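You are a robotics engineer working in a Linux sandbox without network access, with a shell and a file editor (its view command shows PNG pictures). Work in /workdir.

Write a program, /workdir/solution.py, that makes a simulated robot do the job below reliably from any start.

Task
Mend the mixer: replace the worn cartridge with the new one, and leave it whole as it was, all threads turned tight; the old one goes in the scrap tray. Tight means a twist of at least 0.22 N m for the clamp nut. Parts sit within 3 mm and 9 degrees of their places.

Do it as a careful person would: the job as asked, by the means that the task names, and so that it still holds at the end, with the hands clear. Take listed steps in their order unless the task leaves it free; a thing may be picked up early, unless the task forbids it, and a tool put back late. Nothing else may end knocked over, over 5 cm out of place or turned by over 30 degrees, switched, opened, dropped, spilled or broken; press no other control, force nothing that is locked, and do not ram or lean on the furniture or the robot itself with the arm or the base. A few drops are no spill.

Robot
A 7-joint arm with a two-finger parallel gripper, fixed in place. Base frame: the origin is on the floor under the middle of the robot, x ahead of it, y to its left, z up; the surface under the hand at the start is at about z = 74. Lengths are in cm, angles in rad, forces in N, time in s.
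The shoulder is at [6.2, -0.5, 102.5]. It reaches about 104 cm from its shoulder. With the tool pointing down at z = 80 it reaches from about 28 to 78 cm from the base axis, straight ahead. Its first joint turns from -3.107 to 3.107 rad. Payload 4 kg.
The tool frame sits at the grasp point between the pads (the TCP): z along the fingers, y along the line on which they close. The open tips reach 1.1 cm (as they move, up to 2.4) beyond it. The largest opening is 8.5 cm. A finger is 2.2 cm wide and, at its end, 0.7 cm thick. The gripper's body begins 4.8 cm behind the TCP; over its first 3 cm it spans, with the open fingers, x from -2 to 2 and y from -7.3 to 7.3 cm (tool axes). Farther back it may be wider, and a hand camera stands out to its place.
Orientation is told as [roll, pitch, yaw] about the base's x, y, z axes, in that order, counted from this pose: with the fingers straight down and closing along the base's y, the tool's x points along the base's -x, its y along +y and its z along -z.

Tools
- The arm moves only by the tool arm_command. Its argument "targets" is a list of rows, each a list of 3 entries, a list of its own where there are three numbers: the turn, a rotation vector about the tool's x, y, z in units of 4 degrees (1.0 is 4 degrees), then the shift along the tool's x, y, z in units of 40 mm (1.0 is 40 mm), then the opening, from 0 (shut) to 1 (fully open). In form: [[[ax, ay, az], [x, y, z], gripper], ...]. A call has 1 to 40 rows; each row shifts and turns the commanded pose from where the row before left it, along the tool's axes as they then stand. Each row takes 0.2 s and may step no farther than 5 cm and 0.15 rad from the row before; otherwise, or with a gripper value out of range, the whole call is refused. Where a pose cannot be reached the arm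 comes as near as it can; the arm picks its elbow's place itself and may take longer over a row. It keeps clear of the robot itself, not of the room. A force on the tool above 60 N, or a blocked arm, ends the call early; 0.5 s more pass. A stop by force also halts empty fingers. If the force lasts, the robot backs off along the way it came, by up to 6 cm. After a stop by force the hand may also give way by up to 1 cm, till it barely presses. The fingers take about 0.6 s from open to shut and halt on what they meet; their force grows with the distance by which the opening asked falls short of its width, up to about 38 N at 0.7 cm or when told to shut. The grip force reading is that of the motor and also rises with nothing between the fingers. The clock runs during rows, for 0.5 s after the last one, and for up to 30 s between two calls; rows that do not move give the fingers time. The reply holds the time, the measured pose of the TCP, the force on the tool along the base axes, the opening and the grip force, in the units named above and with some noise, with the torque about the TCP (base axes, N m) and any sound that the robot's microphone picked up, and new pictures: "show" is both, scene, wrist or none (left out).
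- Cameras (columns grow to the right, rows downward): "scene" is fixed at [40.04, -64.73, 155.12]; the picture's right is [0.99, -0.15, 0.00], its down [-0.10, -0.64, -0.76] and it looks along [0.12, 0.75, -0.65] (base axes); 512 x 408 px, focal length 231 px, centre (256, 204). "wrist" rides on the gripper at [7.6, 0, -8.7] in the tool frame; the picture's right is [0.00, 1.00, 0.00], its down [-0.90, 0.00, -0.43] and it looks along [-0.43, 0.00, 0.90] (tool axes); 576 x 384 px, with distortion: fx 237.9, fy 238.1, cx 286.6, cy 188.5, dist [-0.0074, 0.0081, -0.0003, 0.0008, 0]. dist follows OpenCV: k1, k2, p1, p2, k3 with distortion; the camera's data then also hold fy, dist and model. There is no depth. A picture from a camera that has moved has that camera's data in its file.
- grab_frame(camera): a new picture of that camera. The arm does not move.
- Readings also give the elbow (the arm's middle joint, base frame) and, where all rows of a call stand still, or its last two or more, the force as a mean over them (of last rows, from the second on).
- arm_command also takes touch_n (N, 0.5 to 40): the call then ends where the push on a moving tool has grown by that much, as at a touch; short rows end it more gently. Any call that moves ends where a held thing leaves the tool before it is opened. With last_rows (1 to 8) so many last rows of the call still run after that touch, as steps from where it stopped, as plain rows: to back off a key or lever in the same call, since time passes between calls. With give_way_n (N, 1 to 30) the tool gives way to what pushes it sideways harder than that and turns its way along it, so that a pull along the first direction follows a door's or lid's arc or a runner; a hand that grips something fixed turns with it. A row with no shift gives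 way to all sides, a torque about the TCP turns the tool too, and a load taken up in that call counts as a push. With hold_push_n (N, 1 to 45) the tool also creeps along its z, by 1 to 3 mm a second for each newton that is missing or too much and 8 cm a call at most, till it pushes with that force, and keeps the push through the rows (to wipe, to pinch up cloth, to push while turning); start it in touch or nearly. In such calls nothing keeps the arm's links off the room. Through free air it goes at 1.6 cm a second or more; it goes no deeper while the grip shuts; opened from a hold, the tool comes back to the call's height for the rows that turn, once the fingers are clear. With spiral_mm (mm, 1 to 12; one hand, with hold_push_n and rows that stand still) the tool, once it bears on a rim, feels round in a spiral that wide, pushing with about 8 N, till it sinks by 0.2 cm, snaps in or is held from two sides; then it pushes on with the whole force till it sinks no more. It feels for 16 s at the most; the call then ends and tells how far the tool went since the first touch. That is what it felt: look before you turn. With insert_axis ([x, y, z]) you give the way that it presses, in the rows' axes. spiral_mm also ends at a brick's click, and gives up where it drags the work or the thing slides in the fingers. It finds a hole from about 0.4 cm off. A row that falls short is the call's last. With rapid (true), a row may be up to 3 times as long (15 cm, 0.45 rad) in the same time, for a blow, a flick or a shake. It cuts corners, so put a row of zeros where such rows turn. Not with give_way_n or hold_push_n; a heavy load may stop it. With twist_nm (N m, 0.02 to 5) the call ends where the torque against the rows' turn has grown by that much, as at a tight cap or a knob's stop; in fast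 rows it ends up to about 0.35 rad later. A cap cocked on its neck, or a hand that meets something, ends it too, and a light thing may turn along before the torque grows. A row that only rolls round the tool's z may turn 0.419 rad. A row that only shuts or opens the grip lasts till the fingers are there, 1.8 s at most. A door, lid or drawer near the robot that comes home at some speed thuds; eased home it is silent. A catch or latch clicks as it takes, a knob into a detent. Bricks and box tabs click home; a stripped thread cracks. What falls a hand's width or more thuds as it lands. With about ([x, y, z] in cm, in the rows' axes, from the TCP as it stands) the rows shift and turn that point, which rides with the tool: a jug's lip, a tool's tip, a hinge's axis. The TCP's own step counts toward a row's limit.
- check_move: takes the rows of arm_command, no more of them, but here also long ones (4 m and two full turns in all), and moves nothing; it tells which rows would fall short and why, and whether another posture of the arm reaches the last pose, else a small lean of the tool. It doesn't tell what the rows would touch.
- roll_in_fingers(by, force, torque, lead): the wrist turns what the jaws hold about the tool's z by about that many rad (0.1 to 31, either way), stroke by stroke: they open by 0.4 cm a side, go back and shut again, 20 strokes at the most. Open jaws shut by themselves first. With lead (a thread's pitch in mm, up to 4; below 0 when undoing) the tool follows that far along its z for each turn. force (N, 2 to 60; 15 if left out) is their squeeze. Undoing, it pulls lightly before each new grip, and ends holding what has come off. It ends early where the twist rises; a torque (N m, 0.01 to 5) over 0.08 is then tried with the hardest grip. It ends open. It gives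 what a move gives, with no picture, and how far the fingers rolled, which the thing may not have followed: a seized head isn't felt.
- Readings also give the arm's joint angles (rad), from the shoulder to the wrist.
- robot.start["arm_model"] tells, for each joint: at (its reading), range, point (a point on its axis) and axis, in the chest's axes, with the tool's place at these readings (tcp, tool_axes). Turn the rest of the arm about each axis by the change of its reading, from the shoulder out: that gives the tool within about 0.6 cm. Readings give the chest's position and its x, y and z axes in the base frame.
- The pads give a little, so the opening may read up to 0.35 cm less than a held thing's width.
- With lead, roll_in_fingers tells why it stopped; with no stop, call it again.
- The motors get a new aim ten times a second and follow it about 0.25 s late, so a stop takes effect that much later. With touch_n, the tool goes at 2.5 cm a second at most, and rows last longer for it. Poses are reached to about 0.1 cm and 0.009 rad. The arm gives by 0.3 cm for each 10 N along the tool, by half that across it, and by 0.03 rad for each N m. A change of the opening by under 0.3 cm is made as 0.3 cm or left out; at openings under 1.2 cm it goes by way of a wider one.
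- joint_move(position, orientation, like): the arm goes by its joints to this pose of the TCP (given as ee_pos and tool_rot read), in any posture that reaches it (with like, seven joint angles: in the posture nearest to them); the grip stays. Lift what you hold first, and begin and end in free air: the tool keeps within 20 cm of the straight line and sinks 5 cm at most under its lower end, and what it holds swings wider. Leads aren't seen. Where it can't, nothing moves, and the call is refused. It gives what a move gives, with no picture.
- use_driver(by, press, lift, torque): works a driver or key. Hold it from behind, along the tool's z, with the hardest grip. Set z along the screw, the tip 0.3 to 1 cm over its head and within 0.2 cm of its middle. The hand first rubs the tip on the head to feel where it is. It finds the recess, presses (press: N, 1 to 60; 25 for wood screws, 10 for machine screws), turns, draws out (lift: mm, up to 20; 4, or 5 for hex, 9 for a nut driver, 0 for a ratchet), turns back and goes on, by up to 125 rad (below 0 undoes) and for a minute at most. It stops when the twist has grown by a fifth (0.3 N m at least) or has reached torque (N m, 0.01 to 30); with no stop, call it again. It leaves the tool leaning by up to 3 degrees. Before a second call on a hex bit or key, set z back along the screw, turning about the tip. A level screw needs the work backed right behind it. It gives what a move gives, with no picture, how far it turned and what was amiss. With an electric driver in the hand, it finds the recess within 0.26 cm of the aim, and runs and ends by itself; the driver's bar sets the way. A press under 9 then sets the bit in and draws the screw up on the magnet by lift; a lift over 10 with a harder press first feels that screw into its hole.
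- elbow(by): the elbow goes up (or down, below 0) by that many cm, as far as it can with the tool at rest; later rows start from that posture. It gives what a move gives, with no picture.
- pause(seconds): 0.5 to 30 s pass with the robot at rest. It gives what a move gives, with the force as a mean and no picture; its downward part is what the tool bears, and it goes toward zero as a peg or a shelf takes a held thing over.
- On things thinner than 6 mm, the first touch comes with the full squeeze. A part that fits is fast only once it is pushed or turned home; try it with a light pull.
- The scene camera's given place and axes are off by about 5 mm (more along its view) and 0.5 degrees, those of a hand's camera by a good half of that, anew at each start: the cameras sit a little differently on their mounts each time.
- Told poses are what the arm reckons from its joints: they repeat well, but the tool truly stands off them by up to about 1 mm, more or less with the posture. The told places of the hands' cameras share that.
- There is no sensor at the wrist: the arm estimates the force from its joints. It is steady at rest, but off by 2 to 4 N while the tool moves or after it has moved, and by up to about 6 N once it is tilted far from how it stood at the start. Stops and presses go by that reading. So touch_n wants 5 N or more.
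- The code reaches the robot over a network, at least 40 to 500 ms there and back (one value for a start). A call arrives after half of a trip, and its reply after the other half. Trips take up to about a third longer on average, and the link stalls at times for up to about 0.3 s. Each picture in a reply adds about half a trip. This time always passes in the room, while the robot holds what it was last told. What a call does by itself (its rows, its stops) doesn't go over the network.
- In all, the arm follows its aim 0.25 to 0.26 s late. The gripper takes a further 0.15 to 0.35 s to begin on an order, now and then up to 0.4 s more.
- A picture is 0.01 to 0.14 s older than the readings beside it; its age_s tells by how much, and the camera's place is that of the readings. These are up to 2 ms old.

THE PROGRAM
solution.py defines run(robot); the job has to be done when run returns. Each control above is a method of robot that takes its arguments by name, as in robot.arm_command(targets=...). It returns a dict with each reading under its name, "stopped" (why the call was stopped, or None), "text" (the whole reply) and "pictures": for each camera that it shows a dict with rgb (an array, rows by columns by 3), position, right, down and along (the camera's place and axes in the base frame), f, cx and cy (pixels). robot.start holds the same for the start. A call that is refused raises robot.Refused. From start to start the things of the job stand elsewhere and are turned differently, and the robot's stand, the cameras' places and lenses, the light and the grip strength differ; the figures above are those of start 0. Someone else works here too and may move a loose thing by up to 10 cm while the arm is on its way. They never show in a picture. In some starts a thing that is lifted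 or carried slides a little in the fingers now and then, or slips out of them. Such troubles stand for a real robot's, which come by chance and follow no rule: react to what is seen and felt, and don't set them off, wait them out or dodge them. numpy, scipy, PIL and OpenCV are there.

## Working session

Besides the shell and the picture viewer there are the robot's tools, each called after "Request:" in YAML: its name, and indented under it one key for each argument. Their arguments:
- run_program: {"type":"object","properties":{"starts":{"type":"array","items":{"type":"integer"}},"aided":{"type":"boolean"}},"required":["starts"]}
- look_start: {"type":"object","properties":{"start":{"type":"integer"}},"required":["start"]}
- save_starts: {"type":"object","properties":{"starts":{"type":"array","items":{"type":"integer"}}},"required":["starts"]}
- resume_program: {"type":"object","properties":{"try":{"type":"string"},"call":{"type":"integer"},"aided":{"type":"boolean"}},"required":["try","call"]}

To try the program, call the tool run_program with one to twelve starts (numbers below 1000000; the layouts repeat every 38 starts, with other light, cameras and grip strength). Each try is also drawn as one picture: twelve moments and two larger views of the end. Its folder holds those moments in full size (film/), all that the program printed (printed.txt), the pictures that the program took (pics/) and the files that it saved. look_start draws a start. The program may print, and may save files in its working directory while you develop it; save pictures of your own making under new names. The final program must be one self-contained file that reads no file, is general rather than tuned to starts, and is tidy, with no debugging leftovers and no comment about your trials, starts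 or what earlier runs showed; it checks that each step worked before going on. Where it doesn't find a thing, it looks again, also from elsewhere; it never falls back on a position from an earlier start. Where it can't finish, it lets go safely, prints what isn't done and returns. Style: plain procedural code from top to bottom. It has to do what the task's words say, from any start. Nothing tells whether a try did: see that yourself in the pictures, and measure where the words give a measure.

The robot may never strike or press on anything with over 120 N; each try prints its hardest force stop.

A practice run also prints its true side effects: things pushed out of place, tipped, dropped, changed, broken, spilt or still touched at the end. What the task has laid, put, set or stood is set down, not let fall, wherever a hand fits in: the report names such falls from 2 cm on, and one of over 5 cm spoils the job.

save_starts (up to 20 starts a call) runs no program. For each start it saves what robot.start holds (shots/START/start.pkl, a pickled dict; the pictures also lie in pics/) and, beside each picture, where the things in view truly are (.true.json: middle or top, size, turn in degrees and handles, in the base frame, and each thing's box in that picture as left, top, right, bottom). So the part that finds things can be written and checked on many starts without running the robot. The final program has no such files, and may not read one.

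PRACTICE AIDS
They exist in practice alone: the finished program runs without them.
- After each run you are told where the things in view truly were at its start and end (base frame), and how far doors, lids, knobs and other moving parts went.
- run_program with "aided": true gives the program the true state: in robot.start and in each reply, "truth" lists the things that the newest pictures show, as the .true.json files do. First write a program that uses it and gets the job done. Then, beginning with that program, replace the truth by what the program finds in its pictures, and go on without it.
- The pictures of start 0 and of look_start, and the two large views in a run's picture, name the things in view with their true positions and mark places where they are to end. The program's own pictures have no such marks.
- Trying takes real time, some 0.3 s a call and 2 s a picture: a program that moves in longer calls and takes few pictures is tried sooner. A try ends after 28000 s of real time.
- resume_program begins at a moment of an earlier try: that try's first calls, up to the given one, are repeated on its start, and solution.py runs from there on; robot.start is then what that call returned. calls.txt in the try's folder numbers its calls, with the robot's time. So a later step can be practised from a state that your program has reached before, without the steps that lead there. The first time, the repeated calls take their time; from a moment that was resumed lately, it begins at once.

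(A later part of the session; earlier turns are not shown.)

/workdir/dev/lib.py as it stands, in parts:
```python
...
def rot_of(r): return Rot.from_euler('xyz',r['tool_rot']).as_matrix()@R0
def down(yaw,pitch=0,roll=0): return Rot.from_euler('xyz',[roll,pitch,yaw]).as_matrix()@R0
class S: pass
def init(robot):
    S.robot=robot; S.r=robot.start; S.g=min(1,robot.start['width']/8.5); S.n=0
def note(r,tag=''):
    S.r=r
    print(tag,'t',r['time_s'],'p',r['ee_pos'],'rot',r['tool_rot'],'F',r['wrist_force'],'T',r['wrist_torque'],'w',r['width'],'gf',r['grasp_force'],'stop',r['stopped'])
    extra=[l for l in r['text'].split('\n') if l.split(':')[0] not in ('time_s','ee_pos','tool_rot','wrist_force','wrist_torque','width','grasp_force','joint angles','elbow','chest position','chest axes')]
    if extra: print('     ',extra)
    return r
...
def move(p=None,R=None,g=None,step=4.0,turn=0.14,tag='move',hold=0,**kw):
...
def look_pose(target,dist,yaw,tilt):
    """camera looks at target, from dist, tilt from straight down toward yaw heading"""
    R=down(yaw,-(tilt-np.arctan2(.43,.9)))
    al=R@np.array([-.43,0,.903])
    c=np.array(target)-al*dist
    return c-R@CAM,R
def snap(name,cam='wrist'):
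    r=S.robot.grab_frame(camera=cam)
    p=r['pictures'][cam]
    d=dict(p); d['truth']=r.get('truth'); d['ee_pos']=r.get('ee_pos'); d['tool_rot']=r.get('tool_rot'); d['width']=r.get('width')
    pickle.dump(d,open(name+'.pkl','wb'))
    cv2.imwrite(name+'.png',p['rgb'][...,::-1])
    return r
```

Request:
run_program:
  starts: [9]
  aided: true

```text
start 9: the program ran to its end; ended at 16 s after 13 calls; force stops 0; side effects: none; picture: runs/003_start9/film.png
truly, at the start (base frame, cm): new cartridge middle [67.9, -10.4, 77.9], turned 145.0 degrees; mixer lever middle [59.7, 4.0, 88.6], turned -90.0 degrees; trim dome middle [62.5, 4.0, 85.2], turned -90.0 degrees; scrap tray top [60.5, -26.0, 74.4], turned -90.0 degrees
truly, at the end (base frame, cm): new cartridge middle [67.9, -10.4, 77.9], turned 145.0 degrees; mixer lever middle [59.7, 4.0, 88.6], turned -90.0 degrees; trim dome middle [62.5, 4.0, 85.2], turned -90.0 degrees; scrap tray top [60.5, -26.0, 74.4], turned -90.0 degrees; scrap tray middle [60.5, -26.0, 75.5], turned -90.0 degrees; mixer leaflet middle [92.7, 1.6, 87.3], turned -84.0 degrees
[5.5, 5.5, 3.4], 'yaw': -90.0, 'tilt': 0, 'foot_top_z': [83.5, 86.9]}, {'name': 'scrap tray', 'top': [60.5, -26.0, 74.4], 'size': [10.0, 12.0], 'yaw': -90.0}]
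move t 2.6 p [71.3, -0.02, 105.32] rot [0.0, -0.447, 0.001] F [-1.2, 0.2, -1.3] T [-0.22, -0.18, -0.16] w 8.52 gf 0.1 stop None
      ["joints allow a turn about the tool's z of: [6.109, -0.524]"]
move t 4.3 p [79.04, -0.01, 99.09] rot [0.004, -0.456, 0.0] F [-2.5, 0.0, -0.1] T [-0.26, -0.27, -0.11] w 8.52 gf 0.1 stop None
      ["joints allow a turn about the tool's z of: [6.109, -0.349]"]
move t 7.2 p [49.93, 4.1, 111.9] rot [-0.004, -0.008, -0.002] F [-0.3, -0.6, -0.4] T [-0.12, -0.16, -0.09] w 8.52 gf 0.0 stop None
      ["joints allow a turn about the tool's z of: [6.109, -0.873]"]
move t 9.1 p [60.53, 3.99, 96.07] rot [-0.004, -0.002, -0.002] F [0.9, -0.6, -0.4] T [-0.18, 0.05, -0.05] w 8.52 gf 0.0 stop None
      ["joints allow a turn about the tool's z of: [5.934, -0.698]"]
move t 11.1 p [55.07, 4.02, 93.51] rot [0.002, -0.552, -0.004] F [-0.7, -0.4, -0.4] T [-0.15, -0.04, -0.1] w 8.52 gf 0.1 stop None
      ["joints allow a turn about the tool's z of: [5.934, -1.222]"]
move t 13.8 p [57.34, -1.38, 93.55] rot [0.0, -0.562, 0.808] F [0.3, 0.1, 0.2] T [-0.24, 0.14, -0.12] w 8.52 gf 0.1 stop None
      ["joints allow a turn about the tool's z of: [6.283, 0.0]"]
move t 15.3 p [57.55, -1.4, 93.56] rot [-0.002, -0.56, 0.824] F [-0.8, -0.4, -0.2] T [-0.04, 0.02, -0.16] w 8.52 gf 0.1 stop None
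      ['out of reach, approached as far as the arm can: row 1 (row 1: joint 7 at its end (1 is at the shoulder); short by 0.8 cm and 0.105 rad)', "joints allow a turn about the tool's z of: [6.283, 0.0]"]
dict_keys(['stopped', 'text', 'taken', 'truth', 'pictures']) [{'name': 'new cartridge', 'centre': [67.9, -10.4, 77.9], 'size': [3.5, 3.8, 7.8], 'yaw': 145.0, 'tilt': 0, 'foot_top_z': [74.0, 81.8]}, {'name': 'mixer lever', 'centre': [59.7, 4.0, 88.6], 'size': [4.0, 9.4, 3.5], 'yaw': -90.0, 'tilt': 3, 'foot_top_z': [86.6, 90.7]}, {'name': 'trim dome', 'centre': [62.5, 4.0, 85.2], 'size': [5.5, 5.5, 3.4], 'yaw': -90.0, 'tilt': 0, 'foot_top_z': [83.5, 86.9]}, {'name': 'scrap tray', 'top': [60.5, -26.0, 74.4], 'size': [10.0, 12.0], 'yaw': -90.0}, {'name': 'scrap tray', 'centre': [60.5, -26.0, 75.5], 'size': [11.0, 13.0, 3.0], 'yaw': -90.0, 'tilt': 0, 'foot_top_z': [74.0, 77.0]}, {'name': 'mixer leaflet', 'centre': [92.7, 1.6, 87.3], 'size': [42.0, 19.3, 26.5], 'yaw': -84.0, 'tilt': 0, 'foot_top_z': [74.0, 100.5]}]
```

```bash
cd /workdir; ls -R runs/003_start9; cat runs/003_start9/calls.txt | cut -c1-200
```

```text
runs/003_start9:
board0.pkl
board0.png
board1.pkl
board1.png
calls.txt
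film
film.png
mix0.pkl
mix0.png
mix1.pkl
mix1.png
mix2.pkl
mix2.png
mix3.pkl
mix3.png
pics
printed.txt
solution.py

runs/003_start9/film:
00_0s.png
01_0s.png
02_7s.png
03_7s.png
04_7s.png
05_7s.png
06_14s.png
07_14s.png
08_14s.png
09_14s.png
10_16s.png
11_16s.png

runs/003_start9/pics:
000_scene.json
000_scene.png
000_wrist.json
000_wrist.png
002_wrist.json
002_wrist.png
004_wrist.json
004_wrist.png
008_wrist.json
008_wrist.png
010_wrist.json
010_wrist.png
013_wrist.json
013_wrist.png
015_wrist.json
015_wrist.png
1 2.6 s arm_command
2 2.8 s grab_frame
3 4.3 s arm_command
4 4.5 s grab_frame
5 7.2 s arm_command
6 9.1 s arm_command
7 9.3 s grab_frame
8 11.1 s arm_command
9 11.2 s grab_frame
10 13.8 s arm_command
11 14.0 s grab_frame
12 15.3 s arm_command
13 15.5 s grab_frame
```

```bash
cd /workdir; python3 -c "
import cv2,numpy as np
d='runs/003_start9/'
a=cv2.imread(d+'board1.png')[::-1,::-1]
cv2.imwrite('pics/b.png',cv2.resize(a,None,fx=3,fy=3,interpolation=cv2.INTER_CUBIC))
ims=[cv2.resize(cv2.imread(d+f'mix{i}.png')[::-1,::-1][60:330,150:430],None,fx=3,fy=3,interpolation=cv2.INTER_CUBIC) for i in range(3)]
cv2.imwrite('pics/m.png',np.hstack(ims))
"
```

```text
(no output)
```

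View /workdir/pics/b.png

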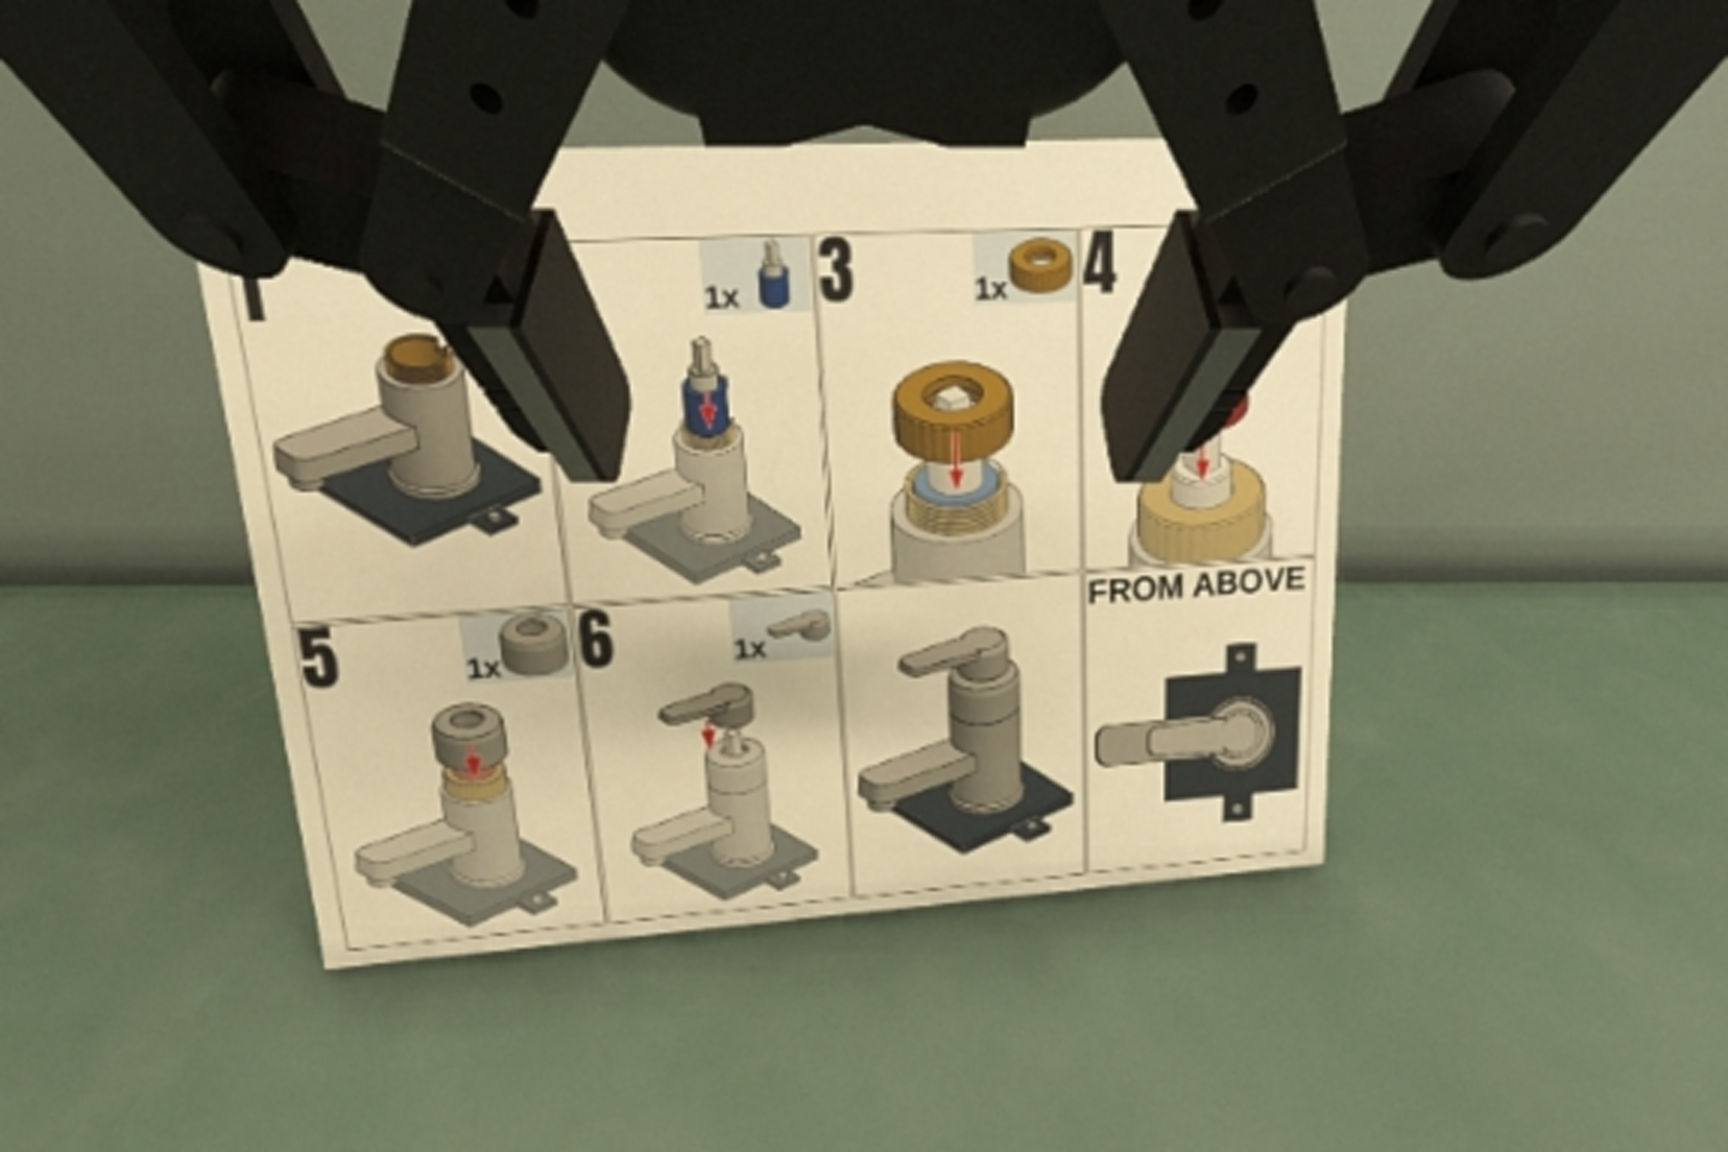

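View /workdir/pics/m.png

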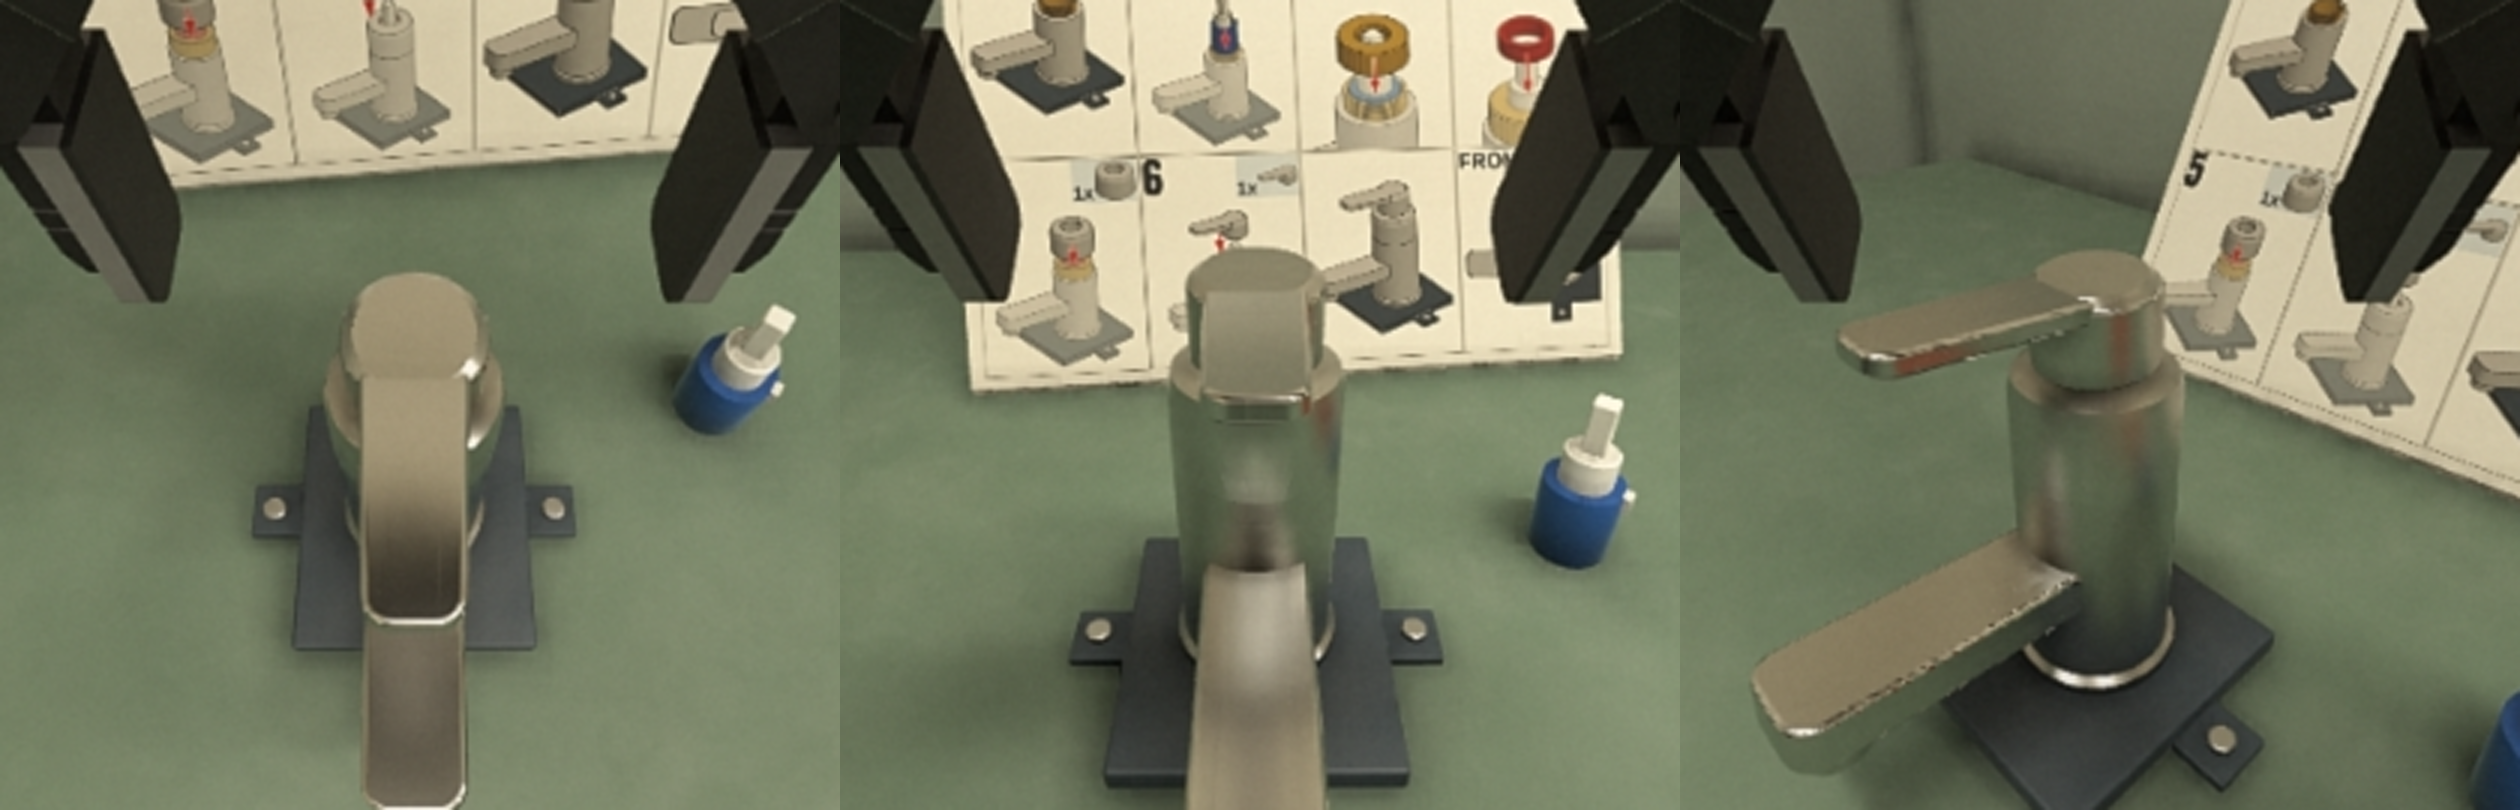

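```bash
cd /workdir; cat >> dev/lib.py <<'EOF'
def truth(r=None):
    for t in (r or S.r).get('truth') or []:
        print('   TRUE',t)
def grip(g,tag='grip',n=1,**kw):
    S.g=g
    return note(S.robot.arm_command(targets=[[[0,0,0],[0,0,0],g]]*n,**kw),tag)
EOF
cat > dev/e2.py <<'EOF'
def run(robot):
    init(robot)
    M=np.array([62.5,4,85.])
    p,R=look_pose([92,-11,93],20,0,0.95); move(p,R,1); snap('board0')
    p,R=look_pose([92,13,93],20,0,0.95); move(p,R,1); snap('board1')
    move([62.5,4,105],down(0))
    move([62.5,4,93],down(0),g=0.75,hold=2)
    move([62.5,4,89.7],down(0),step=1,hold=2)
    snap('pre')
    grip(0.0,n=3)
    snap('gripped')
    for k in range(8):
        note(robot.arm_command(targets=[[[0,0,0],[0,0,-0.05],0]]),'pull')
    move([62.5,4,98],down(0),step=1)
    truth(snap('lifted'))
EOF
cat dev/lib.py dev/e2.py > solution.py
```

```text
(no output)
```

Request:
run_program:
  starts: [9]
  aided: true

```text
start 9: the program ran to its end; ended at 26 s after 20 calls; force stops 0; side effects: mx lever is still touched; picture: runs/004_start9/film.png
truly, at the start (base frame, cm): new cartridge middle [67.9, -10.4, 77.9], turned 145.0 degrees; mixer lever middle [59.7, 4.0, 88.6], turned -90.0 degrees; trim dome middle [62.5, 4.0, 85.2], turned -90.0 degrees; scrap tray top [60.5, -26.0, 74.4], turned -90.0 degrees
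truly, at the end (base frame, cm): new cartridge middle [67.9, -10.4, 77.9], turned 145.0 degrees; mixer lever middle [59.7, 4.0, 97.0], turned -90.0 degrees; trim dome middle [62.5, 4.0, 85.2], turned -90.0 degrees; scrap tray top [60.5, -26.0, 74.4], turned -90.0 degrees; mixer leaflet middle [92.7, 1.6, 87.3], turned -84.0 degrees; scrap tray middle [60.5, -26.0, 75.5], turned -90.0 degrees
, -0.8, 1.4] T [0.0, -0.14, -0.1] w 4.01 gf 41.0 stop None
      ["joints allow a turn about the tool's z of: [5.934, -0.698]"]
pull t 18.2 p [62.53, 4.0, 89.99] rot [0.0, -0.002, 0.002] F [-0.1, -0.5, 0.4] T [-0.09, -0.09, -0.22] w 4.01 gf 40.3 stop None
      ["joints allow a turn about the tool's z of: [5.934, -0.698]"]
pull t 19.1 p [62.53, 4.0, 90.19] rot [0.0, -0.002, 0.002] F [0.1, -0.4, -1.0] T [-0.12, -0.11, -0.16] w 4.01 gf 41.0 stop None
      ["joints allow a turn about the tool's z of: [5.934, -0.698]"]
pull t 19.9 p [62.53, 3.98, 90.37] rot [0.0, -0.002, 0.002] F [1.2, -0.3, -0.9] T [-0.09, 0.0, -0.16] w 4.01 gf 41.0 stop None
      ["joints allow a turn about the tool's z of: [5.934, -0.698]"]
pull t 21.0 p [62.54, 4.01, 90.59] rot [0.0, -0.002, 0.002] F [0.8, 0.5, -0.6] T [-0.21, -0.07, -0.12] w 4.01 gf 40.8 stop None
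      ["joints allow a turn about the tool's z of: [5.934, -0.698]"]
pull t 21.8 p [62.53, 3.97, 90.8] rot [0.0, -0.002, 0.002] F [0.2, 0.6, -0.6] T [-0.33, 0.01, -0.07] w 4.01 gf 40.5 stop None
      ["joints allow a turn about the tool's z of: [5.934, -0.698]"]
pull t 22.7 p [62.53, 3.98, 90.98] rot [0.0, -0.002, 0.002] F [1.0, 0.9, -1.0] T [-0.14, 0.07, -0.1] w 4.01 gf 40.6 stop None
      ["joints allow a turn about the tool's z of: [5.934, -0.698]"]
pull t 23.6 p [62.55, 3.99, 91.16] rot [0.0, -0.002, 0.002] F [1.5, 0.3, -0.8] T [-0.1, 0.29, -0.12] w 4.01 gf 40.6 stop None
      ["joints allow a turn about the tool's z of: [5.934, -0.698]"]
move t 25.6 p [62.44, 4.01, 98.07] rot [0.0, -0.002, 0.002] F [-0.4, -0.7, -2.9] T [-0.04, -0.15, -0.11] w 4.01 gf 40.5 stop None
      ["joints allow a turn about the tool's z of: [5.934, -0.698]"]
   TRUE {'name': 'new cartridge', 'centre': [67.9, -10.4, 77.9], 'size': [3.5, 3.8, 7.8], 'yaw': 145.0, 'tilt': 0, 'foot_top_z': [74.0, 81.8]}
   TRUE {'name': 'mixer lever', 'centre': [59.7, 4.0, 97.0], 'size': [4.0, 9.4, 3.5], 'yaw': -90.0, 'tilt': 3, 'foot_top_z': [95.0, 99.0]}
   TRUE {'name': 'trim dome', 'centre': [62.5, 4.0, 85.2], 'size': [5.5, 5.5, 3.4], 'yaw': -90.0, 'tilt': 0, 'foot_top_z': [83.5, 86.9]}
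   TRUE {'name': 'scrap tray', 'top': [60.5, -26.0, 74.4], 'size': [10.0, 12.0], 'yaw': -90.0}
   TRUE {'name': 'mixer leaflet', 'centre': [92.7, 1.6, 87.3], 'size': [42.0, 19.3, 26.5], 'yaw': -84.0, 'tilt': 0, 'foot_top_z': [74.0, 100.5]}
   TRUE {'name': 'scrap tray', 'centre': [60.5, -26.0, 75.5], 'size': [11.0, 13.0, 3.0], 'yaw': -90.0, 'tilt': 0, 'foot_top_z': [74.0, 77.0]}
```

```bash
cd /workdir; grep -v "joints allow" runs/004_start9/printed.txt | head -12; cat > dev/tile.py <<'EOF'
import cv2,numpy as np,sys
# tile.py out scale x0,y0,x1,y1 cols files...   (pictures turned by 180 degrees after the crop)
out,sc,box,cols=sys.argv[1],float(sys.argv[2]),sys.argv[3],int(sys.argv[4])
ims=[]
for f in sys.argv[5:]:
    a=cv2.imread(f)
    if box!='-':
        x0,y0,x1,y1=map(int,box.split(',')); a=a[y0:y1,x0:x1]
    a=cv2.resize(np.ascontiguousarray(a[::-1,::-1]),None,fx=sc,fy=sc,interpolation=cv2.INTER_CUBIC)
    cv2.putText(a,'/'.join(f.split('/')[-2:]),(4,14),0,0.45,(0,255,255),1)
    ims.append(a)
while len(ims)%cols: ims.append(np.zeros_like(ims[0]))
cv2.imwrite(out,np.vstack([np.hstack(ims[i:i+cols]) for i in range(0,len(ims),cols)]))
EOF
d=runs/004_start9; python3 dev/tile.py pics/t.png 1.5 - 2 $d/board0.png $d/board1.png $d/gripped.png $d/lifted.png
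```

```text
move t 4.2 p [86.59, -11.08, 100.73] rot [-0.003, -0.499, 0.003] F [-1.3, 0.1, -1.2] T [-0.12, -0.26, -0.21] w 8.52 gf 0.1 stop None
move t 7.5 p [86.56, 12.16, 100.83] rot [-0.001, -0.51, 0.002] F [-2.0, 0.0, -2.1] T [-0.23, -0.42, -0.19] w 8.52 gf 0.1 stop None
move t 9.9 p [62.52, 4.07, 104.93] rot [0.003, -0.01, -0.005] F [-0.1, -0.7, 0.2] T [-0.1, 0.1, -0.14] w 8.52 gf 0.0 stop None
move t 11.5 p [62.31, 4.0, 93.0] rot [-0.002, 0.009, 0.004] F [-0.3, -1.5, 2.2] T [0.2, -0.03, -0.09] w 6.43 gf 0.1 stop None
move t 13.4 p [62.54, 3.98, 89.68] rot [0.0, -0.002, 0.002] F [0.0, -0.9, 2.0] T [0.0, -0.1, -0.1] w 6.43 gf 0.1 stop None
grip t 16.1 p [62.54, 3.98, 89.7] rot [0.0, -0.002, 0.002] F [-0.1, -1.1, 4.1] T [0.02, -0.09, -0.11] w 4.01 gf 40.7 stop None
pull t 17.4 p [62.53, 3.99, 89.77] rot [0.0, -0.002, 0.002] F [0.0, -0.8, 1.4] T [0.0, -0.14, -0.1] w 4.01 gf 41.0 stop None
pull t 18.2 p [62.53, 4.0, 89.99] rot [0.0, -0.002, 0.002] F [-0.1, -0.5, 0.4] T [-0.09, -0.09, -0.22] w 4.01 gf 40.3 stop None
pull t 19.1 p [62.53, 4.0, 90.19] rot [0.0, -0.002, 0.002] F [0.1, -0.4, -1.0] T [-0.12, -0.11, -0.16] w 4.01 gf 41.0 stop None
pull t 19.9 p [62.53, 3.98, 90.37] rot [0.0, -0.002, 0.002] F [1.2, -0.3, -0.9] T [-0.09, 0.0, -0.16] w 4.01 gf 41.0 stop None
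pull t 21.0 p [62.54, 4.01, 90.59] rot [0.0, -0.002, 0.002] F [0.8, 0.5, -0.6] T [-0.21, -0.07, -0.12] w 4.01 gf 40.8 stop None
pull t 21.8 p [62.53, 3.97, 90.8] rot [0.0, -0.002, 0.002] F [0.2, 0.6, -0.6] T [-0.33, 0.01, -0.07] w 4.01 gf 40.5 stop None
```

View /workdir/pics/t.png

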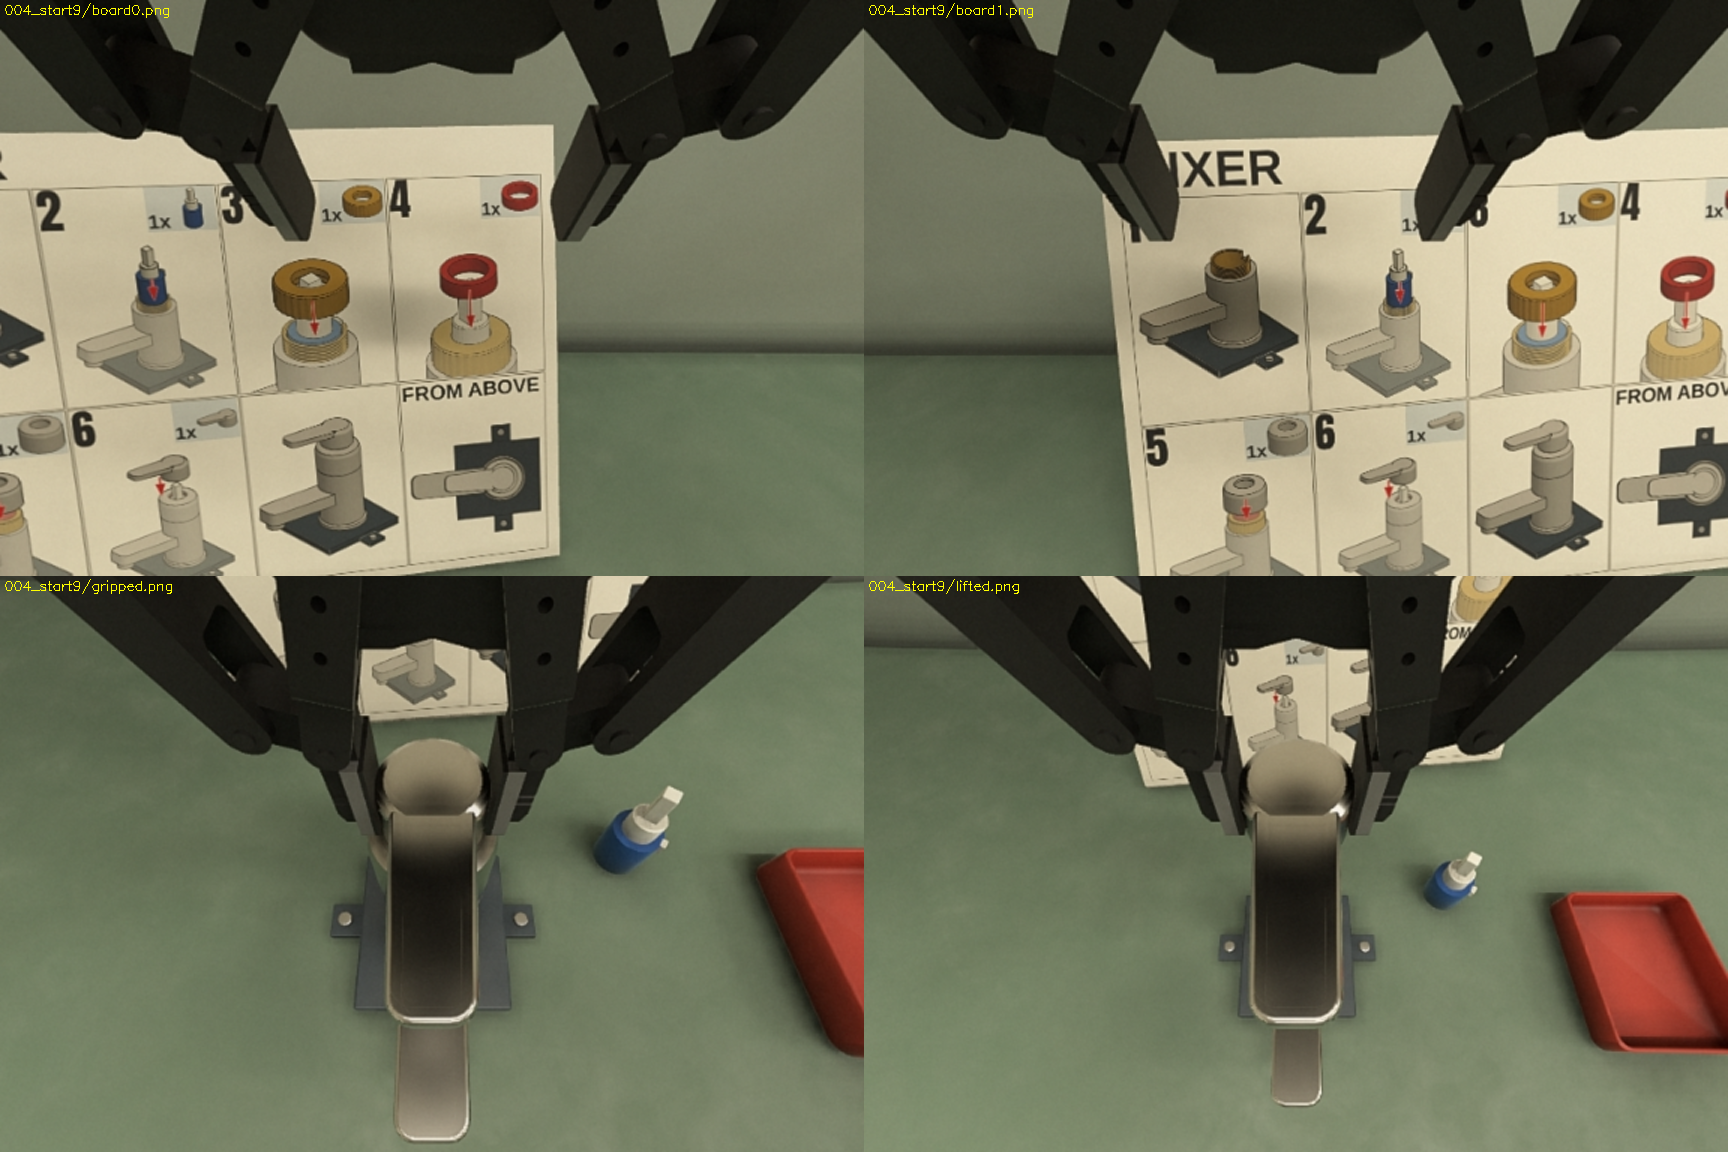

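```bash
cd /workdir; python3 - <<'EOF'
s=open('dev/lib.py').read()
s=s.replace("if l.split(':')[0] not in (","if not l.startswith('joints allow') and l.split(':')[0] not in (")
s+='''
def go(p=None,R=None,g=None,fix=1,**kw):
    p=np.array(S.r['ee_pos']) if p is None else p
    R=rot_of(S.r) if R is None else R
    r=move(p,R,g,**kw)
    for i in range(fix):
        if not r['stopped']: r=move(p,R,tag='  fix')
    return r
def tt(r=None,names=None):
    for t in (r or S.r).get('truth') or []:
        if 'centre' in t and 'leaflet' not in t['name'] and 'tray' not in t['name']: print('   TRUE',t['name'],t['centre'],t['size'],t['yaw'],t['tilt'],t['foot_top_z'])
'''
open('dev/lib.py','w').write(s)
EOF
cat > dev/e3.py <<'EOF'
def run(robot):
    init(robot); S.g=0
    D=down(0)
    go([55,24,98],D)
    go([55,24,78.5],D)
    move([55,24,76],D,step=0.3,touch_n=6,tag='touch')
    tt(snap('lev_down'))
    grip(0.75,n=2)
    tt(snap('lev_rel'))
    go([55,24,95],D,fix=0)
    tt(snap('lev_rel2'))
    go([62.5,4,97],D,g=1)
    tt(snap('dome0'))
    go([62.5,4,86.5],D,step=2)
    grip(0,n=2)
    snap('dome1')
    for k in range(5):
        r=note(robot.arm_command(targets=[[[0,0,0],[0,0,-0.05],0]]),'pull')
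    tt(snap('dome2'))
EOF
cat dev/lib.py dev/e3.py > solution.py
```

```text
(no output)
```

Request:
resume_program:
  try: "004_start9"
  call: 19
  aided: true

```text
start 9: the program ran to its end; ended at 52 s after 23 calls; force stops 0; side effects: mx dome is still touched; picture: runs/005_start9/film.png
truly, at the start (base frame, cm): new cartridge middle [67.9, -10.4, 77.9], turned 145.0 degrees; mixer lever middle [59.7, 4.0, 88.6], turned -90.0 degrees; trim dome middle [62.5, 4.0, 85.2], turned -90.0 degrees; scrap tray top [60.5, -26.0, 74.4], turned -90.0 degrees
truly, at the end (base frame, cm): new cartridge middle [67.9, -10.4, 77.9], turned 145.0 degrees; limit ring middle [62.5, 4.0, 85.8], turned -90.0 degrees; mixer lever middle [52.3, 24.0, 75.8], turned -90.0 degrees; trim dome middle [62.4, 4.0, 86.1], turned -90.0 degrees; worn cartridge middle [62.6, 4.0, 84.9], turned -90.0 degrees; scrap tray top [60.5, -26.0, 74.4], turned -90.0 degrees; mixer leaflet middle [92.7, 1.6, 87.3], turned -84.0 degrees; scrap tray middle [60.5, -26.0, 75.5], turned -90.0 degrees
 gf 0.1 stop None
   TRUE new cartridge [67.9, -10.4, 77.9] [3.5, 3.8, 7.8] 145.0 0 [74.0, 81.8]
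   TRUE limit ring [62.5, 4.0, 85.8] [3.4, 3.4, 1.0] -90.0 0 [85.3, 86.3]
   TRUE mixer lever [52.3, 24.0, 75.8] [4.0, 9.4, 3.5] -90.0 0 [74.0, 77.5]
   TRUE trim dome [62.5, 4.0, 85.2] [5.5, 5.5, 3.4] -90.0 0 [83.5, 86.9]
   TRUE worn cartridge [62.6, 4.0, 84.9] [3.5, 3.8, 7.8] -90.0 0 [81.0, 88.8]
move t 40.0 p [62.49, 3.99, 97.05] rot [-0.002, 0.003, -0.002] F [0.0, -0.1, -0.5] T [-0.14, 0.0, -0.15] w 8.52 gf 0.2 stop None
  fix t 40.8 p [62.47, 4.04, 97.01] rot [-0.005, 0.004, -0.002] F [-1.3, -0.7, -0.5] T [-0.06, -0.11, -0.23] w 8.52 gf 0.1 stop None
   TRUE new cartridge [67.9, -10.4, 77.9] [3.5, 3.8, 7.8] 145.0 0 [74.0, 81.8]
   TRUE limit ring [62.5, 4.0, 85.8] [3.4, 3.4, 1.0] -90.0 0 [85.3, 86.3]
   TRUE mixer lever [52.3, 24.0, 75.8] [4.0, 9.4, 3.5] -90.0 0 [74.0, 77.5]
   TRUE trim dome [62.5, 4.0, 85.2] [5.5, 5.5, 3.4] -90.0 0 [83.5, 86.9]
   TRUE worn cartridge [62.6, 4.0, 84.9] [3.5, 3.8, 7.8] -90.0 0 [81.0, 88.8]
move t 43.0 p [62.6, 4.0, 86.45] rot [0.003, -0.004, -0.002] F [0.5, -1.3, 0.7] T [0.06, 0.0, 0.14] w 8.52 gf 0.1 stop None
  fix t 43.9 p [62.51, 3.98, 86.48] rot [0.003, -0.004, 0.007] F [1.0, -1.4, 0.4] T [0.06, 0.01, 0.02] w 8.52 gf 0.1 stop None
grip t 46.1 p [62.5, 3.99, 86.5] rot [0.003, -0.004, 0.007] F [1.2, -1.3, 0.5] T [0.01, 0.03, 0.01] w 5.47 gf 40.5 stop None
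      ['mean force: [1.06, -1.25, 0.58]']
pull t 47.2 p [62.51, 3.99, 86.5] rot [0.003, -0.004, 0.007] F [1.8, -1.0, -4.2] T [0.0, 0.02, 0.02] w 5.47 gf 40.5 stop None
pull t 48.1 p [62.51, 3.99, 86.5] rot [0.003, -0.004, 0.007] F [1.7, -0.9, -9.7] T [0.0, -0.01, 0.02] w 5.47 gf 40.7 stop None
pull t 49.0 p [62.51, 3.99, 86.5] rot [0.003, -0.004, 0.009] F [1.6, -1.1, -15.5] T [0.01, -0.01, 0.03] w 5.47 gf 41.3 stop None
pull t 49.9 p [62.51, 3.99, 86.5] rot [0.005, -0.004, 0.009] F [2.4, -1.5, -19.2] T [-0.02, -0.04, 0.06] w 5.47 gf 40.3 stop None
pull t 51.5 p [62.43, 3.91, 87.37] rot [0.003, -0.004, 0.007] F [0.1, -1.4, 0.9] T [-0.02, -0.02, 0.02] w 5.47 gf 40.5 stop None
      ['heard: pop']
   TRUE new cartridge [67.9, -10.4, 77.9] [3.5, 3.8, 7.8] 145.0 0 [74.0, 81.8]
   TRUE limit ring [62.5, 4.0, 85.8] [3.4, 3.4, 1.0] -90.0 0 [85.3, 86.3]
   TRUE mixer lever [52.3, 24.0, 75.8] [4.0, 9.4, 3.5] -90.0 0 [74.0, 77.5]
   TRUE trim dome [62.4, 3.9, 86.1] [5.5, 5.5, 3.4] -90.0 0 [84.4, 87.8]
   TRUE worn cartridge [62.6, 4.0, 84.9] [3.5, 3.8, 7.8] -90.0 0 [81.0, 88.8]
```

```bash
cd /workdir; head -24 runs/005_start9/printed.txt | grep -v TRUE; tail -3 runs/005_start9/calls.txt
cat > dev/e4.py <<'EOF'
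def run(robot):
    init(robot); S.g=0
    D=down(0)
    go([62.5,4,96],D,fix=0)
    snap('dome_held')
    go([65,22,96],D,fix=0)
    go([65,22,78.5],D)
    move([65,22,76],D,step=0.3,touch_n=6,tag='touch')
    grip(1,n=2)
    go([65,22,96],D,fix=0)
    tt(snap('dome_rel'))
    M=np.array([62.5,4,85.])
    for i,(t,d,yaw,tilt) in enumerate([(M,16,0,0.45),(M,16,0,1.0),(M,17,-1.57,0.0),(M,16,-1.57,0.8)]):
        p,R=look_pose(t,d,yaw,tilt); move(p,R,1); r=snap(f'mix{i}')
    go([62.5,4,96],D,g=0.7)
    go([62.5,4,87.75],D,step=2)
    snap('ring0')
    grip(0.3,n=2)
    snap('ring1')
    for k in range(5):
        r=note(robot.arm_command(targets=[[[0,0,0],[0,0,-0.05],S.g]]),'pull')
    tt(snap('ring2'))
EOF
cat dev/lib.py dev/e4.py > solution.py
```

```text
move t 27.6 p [55.14, 23.92, 98.05] rot [0.002, 0.0, -0.002] F [1.5, -0.3, 0.2] T [-0.2, 0.14, -0.1] w 4.01 gf 40.7 stop None
  fix t 28.5 p [54.99, 24.09, 98.05] rot [0.004, 0.0, -0.002] F [1.0, -0.5, 0.5] T [-0.03, 0.0, -0.11] w 4.01 gf 40.4 stop None
move t 30.1 p [54.92, 23.96, 78.41] rot [0.0, 0.003, -0.002] F [0.0, -1.5, 1.5] T [0.11, -0.06, 0.09] w 4.01 gf 41.1 stop None
  fix t 31.0 p [55.01, 23.92, 78.49] rot [0.0, 0.003, -0.004] F [-0.1, -0.8, 0.8] T [-0.13, 0.0, 0.03] w 4.01 gf 40.7 stop None
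touch t 33.5 p [54.97, 23.98, 76.79] rot [-0.002, 0.003, 0.007] F [-0.8, -0.5, 2.2] T [-0.04, -0.2, 0.03] w 4.01 gf 40.7 stop stopped in row 9: the force on the tool changed by as much as was asked; the commanded pose now lies on the row's line, as far along as the tool got
      ["stopped in row 9: the force on the tool changed by as much as was asked; the commanded pose now lies on the row's line, as far along as the tool got"]
grip t 35.5 p [54.98, 23.99, 76.79] rot [-0.002, 0.003, 0.007] F [-0.5, -0.3, 1.8] T [-0.03, -0.25, 0.02] w 6.36 gf 0.1 stop None
      ['mean force: [-0.44, -0.29, 1.78]']
move t 37.6 p [54.93, 24.07, 95.02] rot [0.001, -0.007, -0.002] F [-0.2, -0.4, -1.0] T [-0.01, -0.22, -0.14] w 6.36 gf 0.1 stop None
move t 40.0 p [62.49, 3.99, 97.05] rot [-0.002, 0.003, -0.002] F [0.0, -0.1, -0.5] T [-0.14, 0.0, -0.15] w 8.52 gf 0.2 stop None
  fix t 40.8 p [62.47, 4.04, 97.01] rot [-0.005, 0.004, -0.002] F [-1.3, -0.7, -0.5] T [-0.06, -0.11, -0.23] w 8.52 gf 0.1 stop None
40 49.9 s arm_command
41 51.5 s arm_command
42 51.7 s grab_frame
```

Request:
resume_program:
  try: "005_start9"
  call: 41
  aided: true

```text
start 9: the program ran to its end; ended at 89 s after 30 calls; force stops 0; side effects: mx ring is still touched; picture: runs/006_start9/film.png
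truly, at the start (base frame, cm): new cartridge middle [67.9, -10.4, 77.9], turned 145.0 degrees; mixer lever middle [59.7, 4.0, 88.6], turned -90.0 degrees; trim dome middle [62.5, 4.0, 85.2], turned -90.0 degrees; scrap tray top [60.5, -26.0, 74.4], turned -90.0 degrees
truly, at the end (base frame, cm): new cartridge middle [67.9, -10.4, 77.9], turned 145.0 degrees; limit ring middle [62.5, 4.1, 86.8], turned -90.0 degrees; mixer lever middle [52.3, 24.0, 75.8], turned -90.0 degrees; clamp nut middle [62.5, 4.0, 84.4], turned -90.0 degrees; trim dome middle [65.1, 22.0, 75.7], turned -91.0 degrees; worn cartridge middle [62.6, 4.0, 84.9], turned -90.0 degrees; scrap tray top [60.5, -26.0, 74.4], turned -90.0 degrees; mixer leaflet middle [92.7, 1.6, 87.3], turned -84.0 degrees; scrap tray middle [60.5, -26.0, 75.5], turned -90.0 degrees
4.0, 84.4] [4.8, 4.8, 1.7] -90.0 0 [83.6, 85.3]
   TRUE trim dome [65.1, 22.0, 75.7] [5.5, 5.5, 3.4] -91.0 0 [74.0, 77.3]
   TRUE worn cartridge [62.6, 4.0, 84.9] [3.5, 3.8, 7.8] -90.0 0 [81.0, 88.8]
move t 66.9 p [63.21, 3.92, 90.79] rot [0.004, -0.007, 0.0] F [0.2, -1.5, -0.2] T [0.1, 0.11, 0.02] w 8.52 gf 0.0 stop None
move t 68.7 p [60.05, 4.06, 90.23] rot [-0.007, -0.555, 0.003] F [-0.8, 0.0, -1.2] T [-0.12, -0.06, -0.2] w 8.52 gf 0.0 stop None
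move t 72.3 p [62.61, 0.93, 90.93] rot [-0.005, 0.447, -1.578] F [0.5, -0.9, 0.6] T [-0.1, -0.01, -0.1] w 8.52 gf 0.0 stop None
move t 74.4 p [62.46, 5.17, 90.65] rot [0.002, -0.356, -1.562] F [-0.2, -0.7, -0.9] T [-0.05, -0.1, 0.08] w 8.52 gf 0.1 stop None
move t 77.8 p [62.5, 4.05, 95.94] rot [0.006, 0.004, 0.001] F [0.3, -0.5, 1.3] T [0.01, 0.08, 0.03] w 5.93 gf 0.1 stop None
  fix t 78.8 p [62.51, 4.02, 95.98] rot [-0.007, -0.007, 0.0] F [-0.7, 0.1, -0.3] T [-0.13, -0.11, -0.09] w 5.93 gf 0.1 stop None
move t 80.5 p [62.48, 4.01, 87.71] rot [0.0, 0.005, -0.002] F [-0.8, -0.1, 2.2] T [-0.1, -0.14, 0.03] w 5.93 gf 0.0 stop None
  fix t 81.4 p [62.43, 4.04, 87.81] rot [0.002, -0.005, -0.002] F [-0.1, -0.5, 1.7] T [-0.05, -0.08, -0.07] w 5.93 gf 0.2 stop None
grip t 83.7 p [62.44, 4.04, 87.83] rot [0.002, -0.005, -0.002] F [0.0, -0.3, 1.2] T [-0.07, -0.16, -0.04] w 3.41 gf 40.3 stop None
      ['mean force: [-0.01, -0.35, 1.44]']
pull t 84.9 p [62.43, 4.04, 87.95] rot [0.002, -0.005, -0.002] F [-0.5, -0.4, 0.3] T [-0.03, -0.18, -0.02] w 3.41 gf 40.4 stop None
pull t 85.8 p [62.45, 4.02, 88.19] rot [0.002, -0.005, -0.002] F [0.1, 0.6, 0.7] T [-0.26, 0.0, -0.07] w 3.41 gf 40.3 stop None
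pull t 86.7 p [62.42, 4.04, 88.44] rot [0.002, -0.005, -0.002] F [0.0, -0.2, -0.1] T [-0.13, 0.01, -0.07] w 3.41 gf 40.3 stop None
pull t 87.6 p [62.41, 4.04, 88.59] rot [0.002, -0.005, -0.002] F [0.3, 0.3, -0.2] T [-0.2, 0.06, -0.06] w 3.41 gf 40.5 stop None
pull t 88.6 p [62.4, 4.04, 88.83] rot [0.002, -0.005, -0.002] F [0.2, 0.4, -0.4] T [-0.25, 0.03, -0.1] w 3.41 gf 39.9 stop None
   TRUE new cartridge [67.9, -10.4, 77.9] [3.5, 3.8, 7.8] 145.0 0 [74.0, 81.8]
   TRUE limit ring [62.5, 4.1, 86.8] [3.4, 3.4, 1.0] -90.0 0 [86.3, 87.3]
   TRUE mixer lever [52.3, 24.0, 75.8] [4.0, 9.4, 3.5] -90.0 0 [74.0, 77.5]
   TRUE clamp nut [62.5, 4.0, 84.4] [4.8, 4.8, 1.7] -90.0 0 [83.6, 85.3]
   TRUE trim dome [65.1, 22.0, 75.7] [5.5, 5.5, 3.4] -91.0 0 [74.0, 77.3]
   TRUE worn cartridge [62.6, 4.0, 84.9] [3.5, 3.8, 7.8] -90.0 0 [81.0, 88.8]
```

```bash
cd /workdir; d=runs/006_start9; python3 dev/tile.py pics/t.png 2.2 160,70,416,320 4 $d/dome_held.png $d/dome_rel.png $d/mix0.png $d/mix1.png $d/mix2.png $d/mix3.png $d/ring0.png $d/ring2.png; tail -2 $d/calls.txt
```

```text
70 88.6 s arm_command
71 88.8 s grab_frame
```

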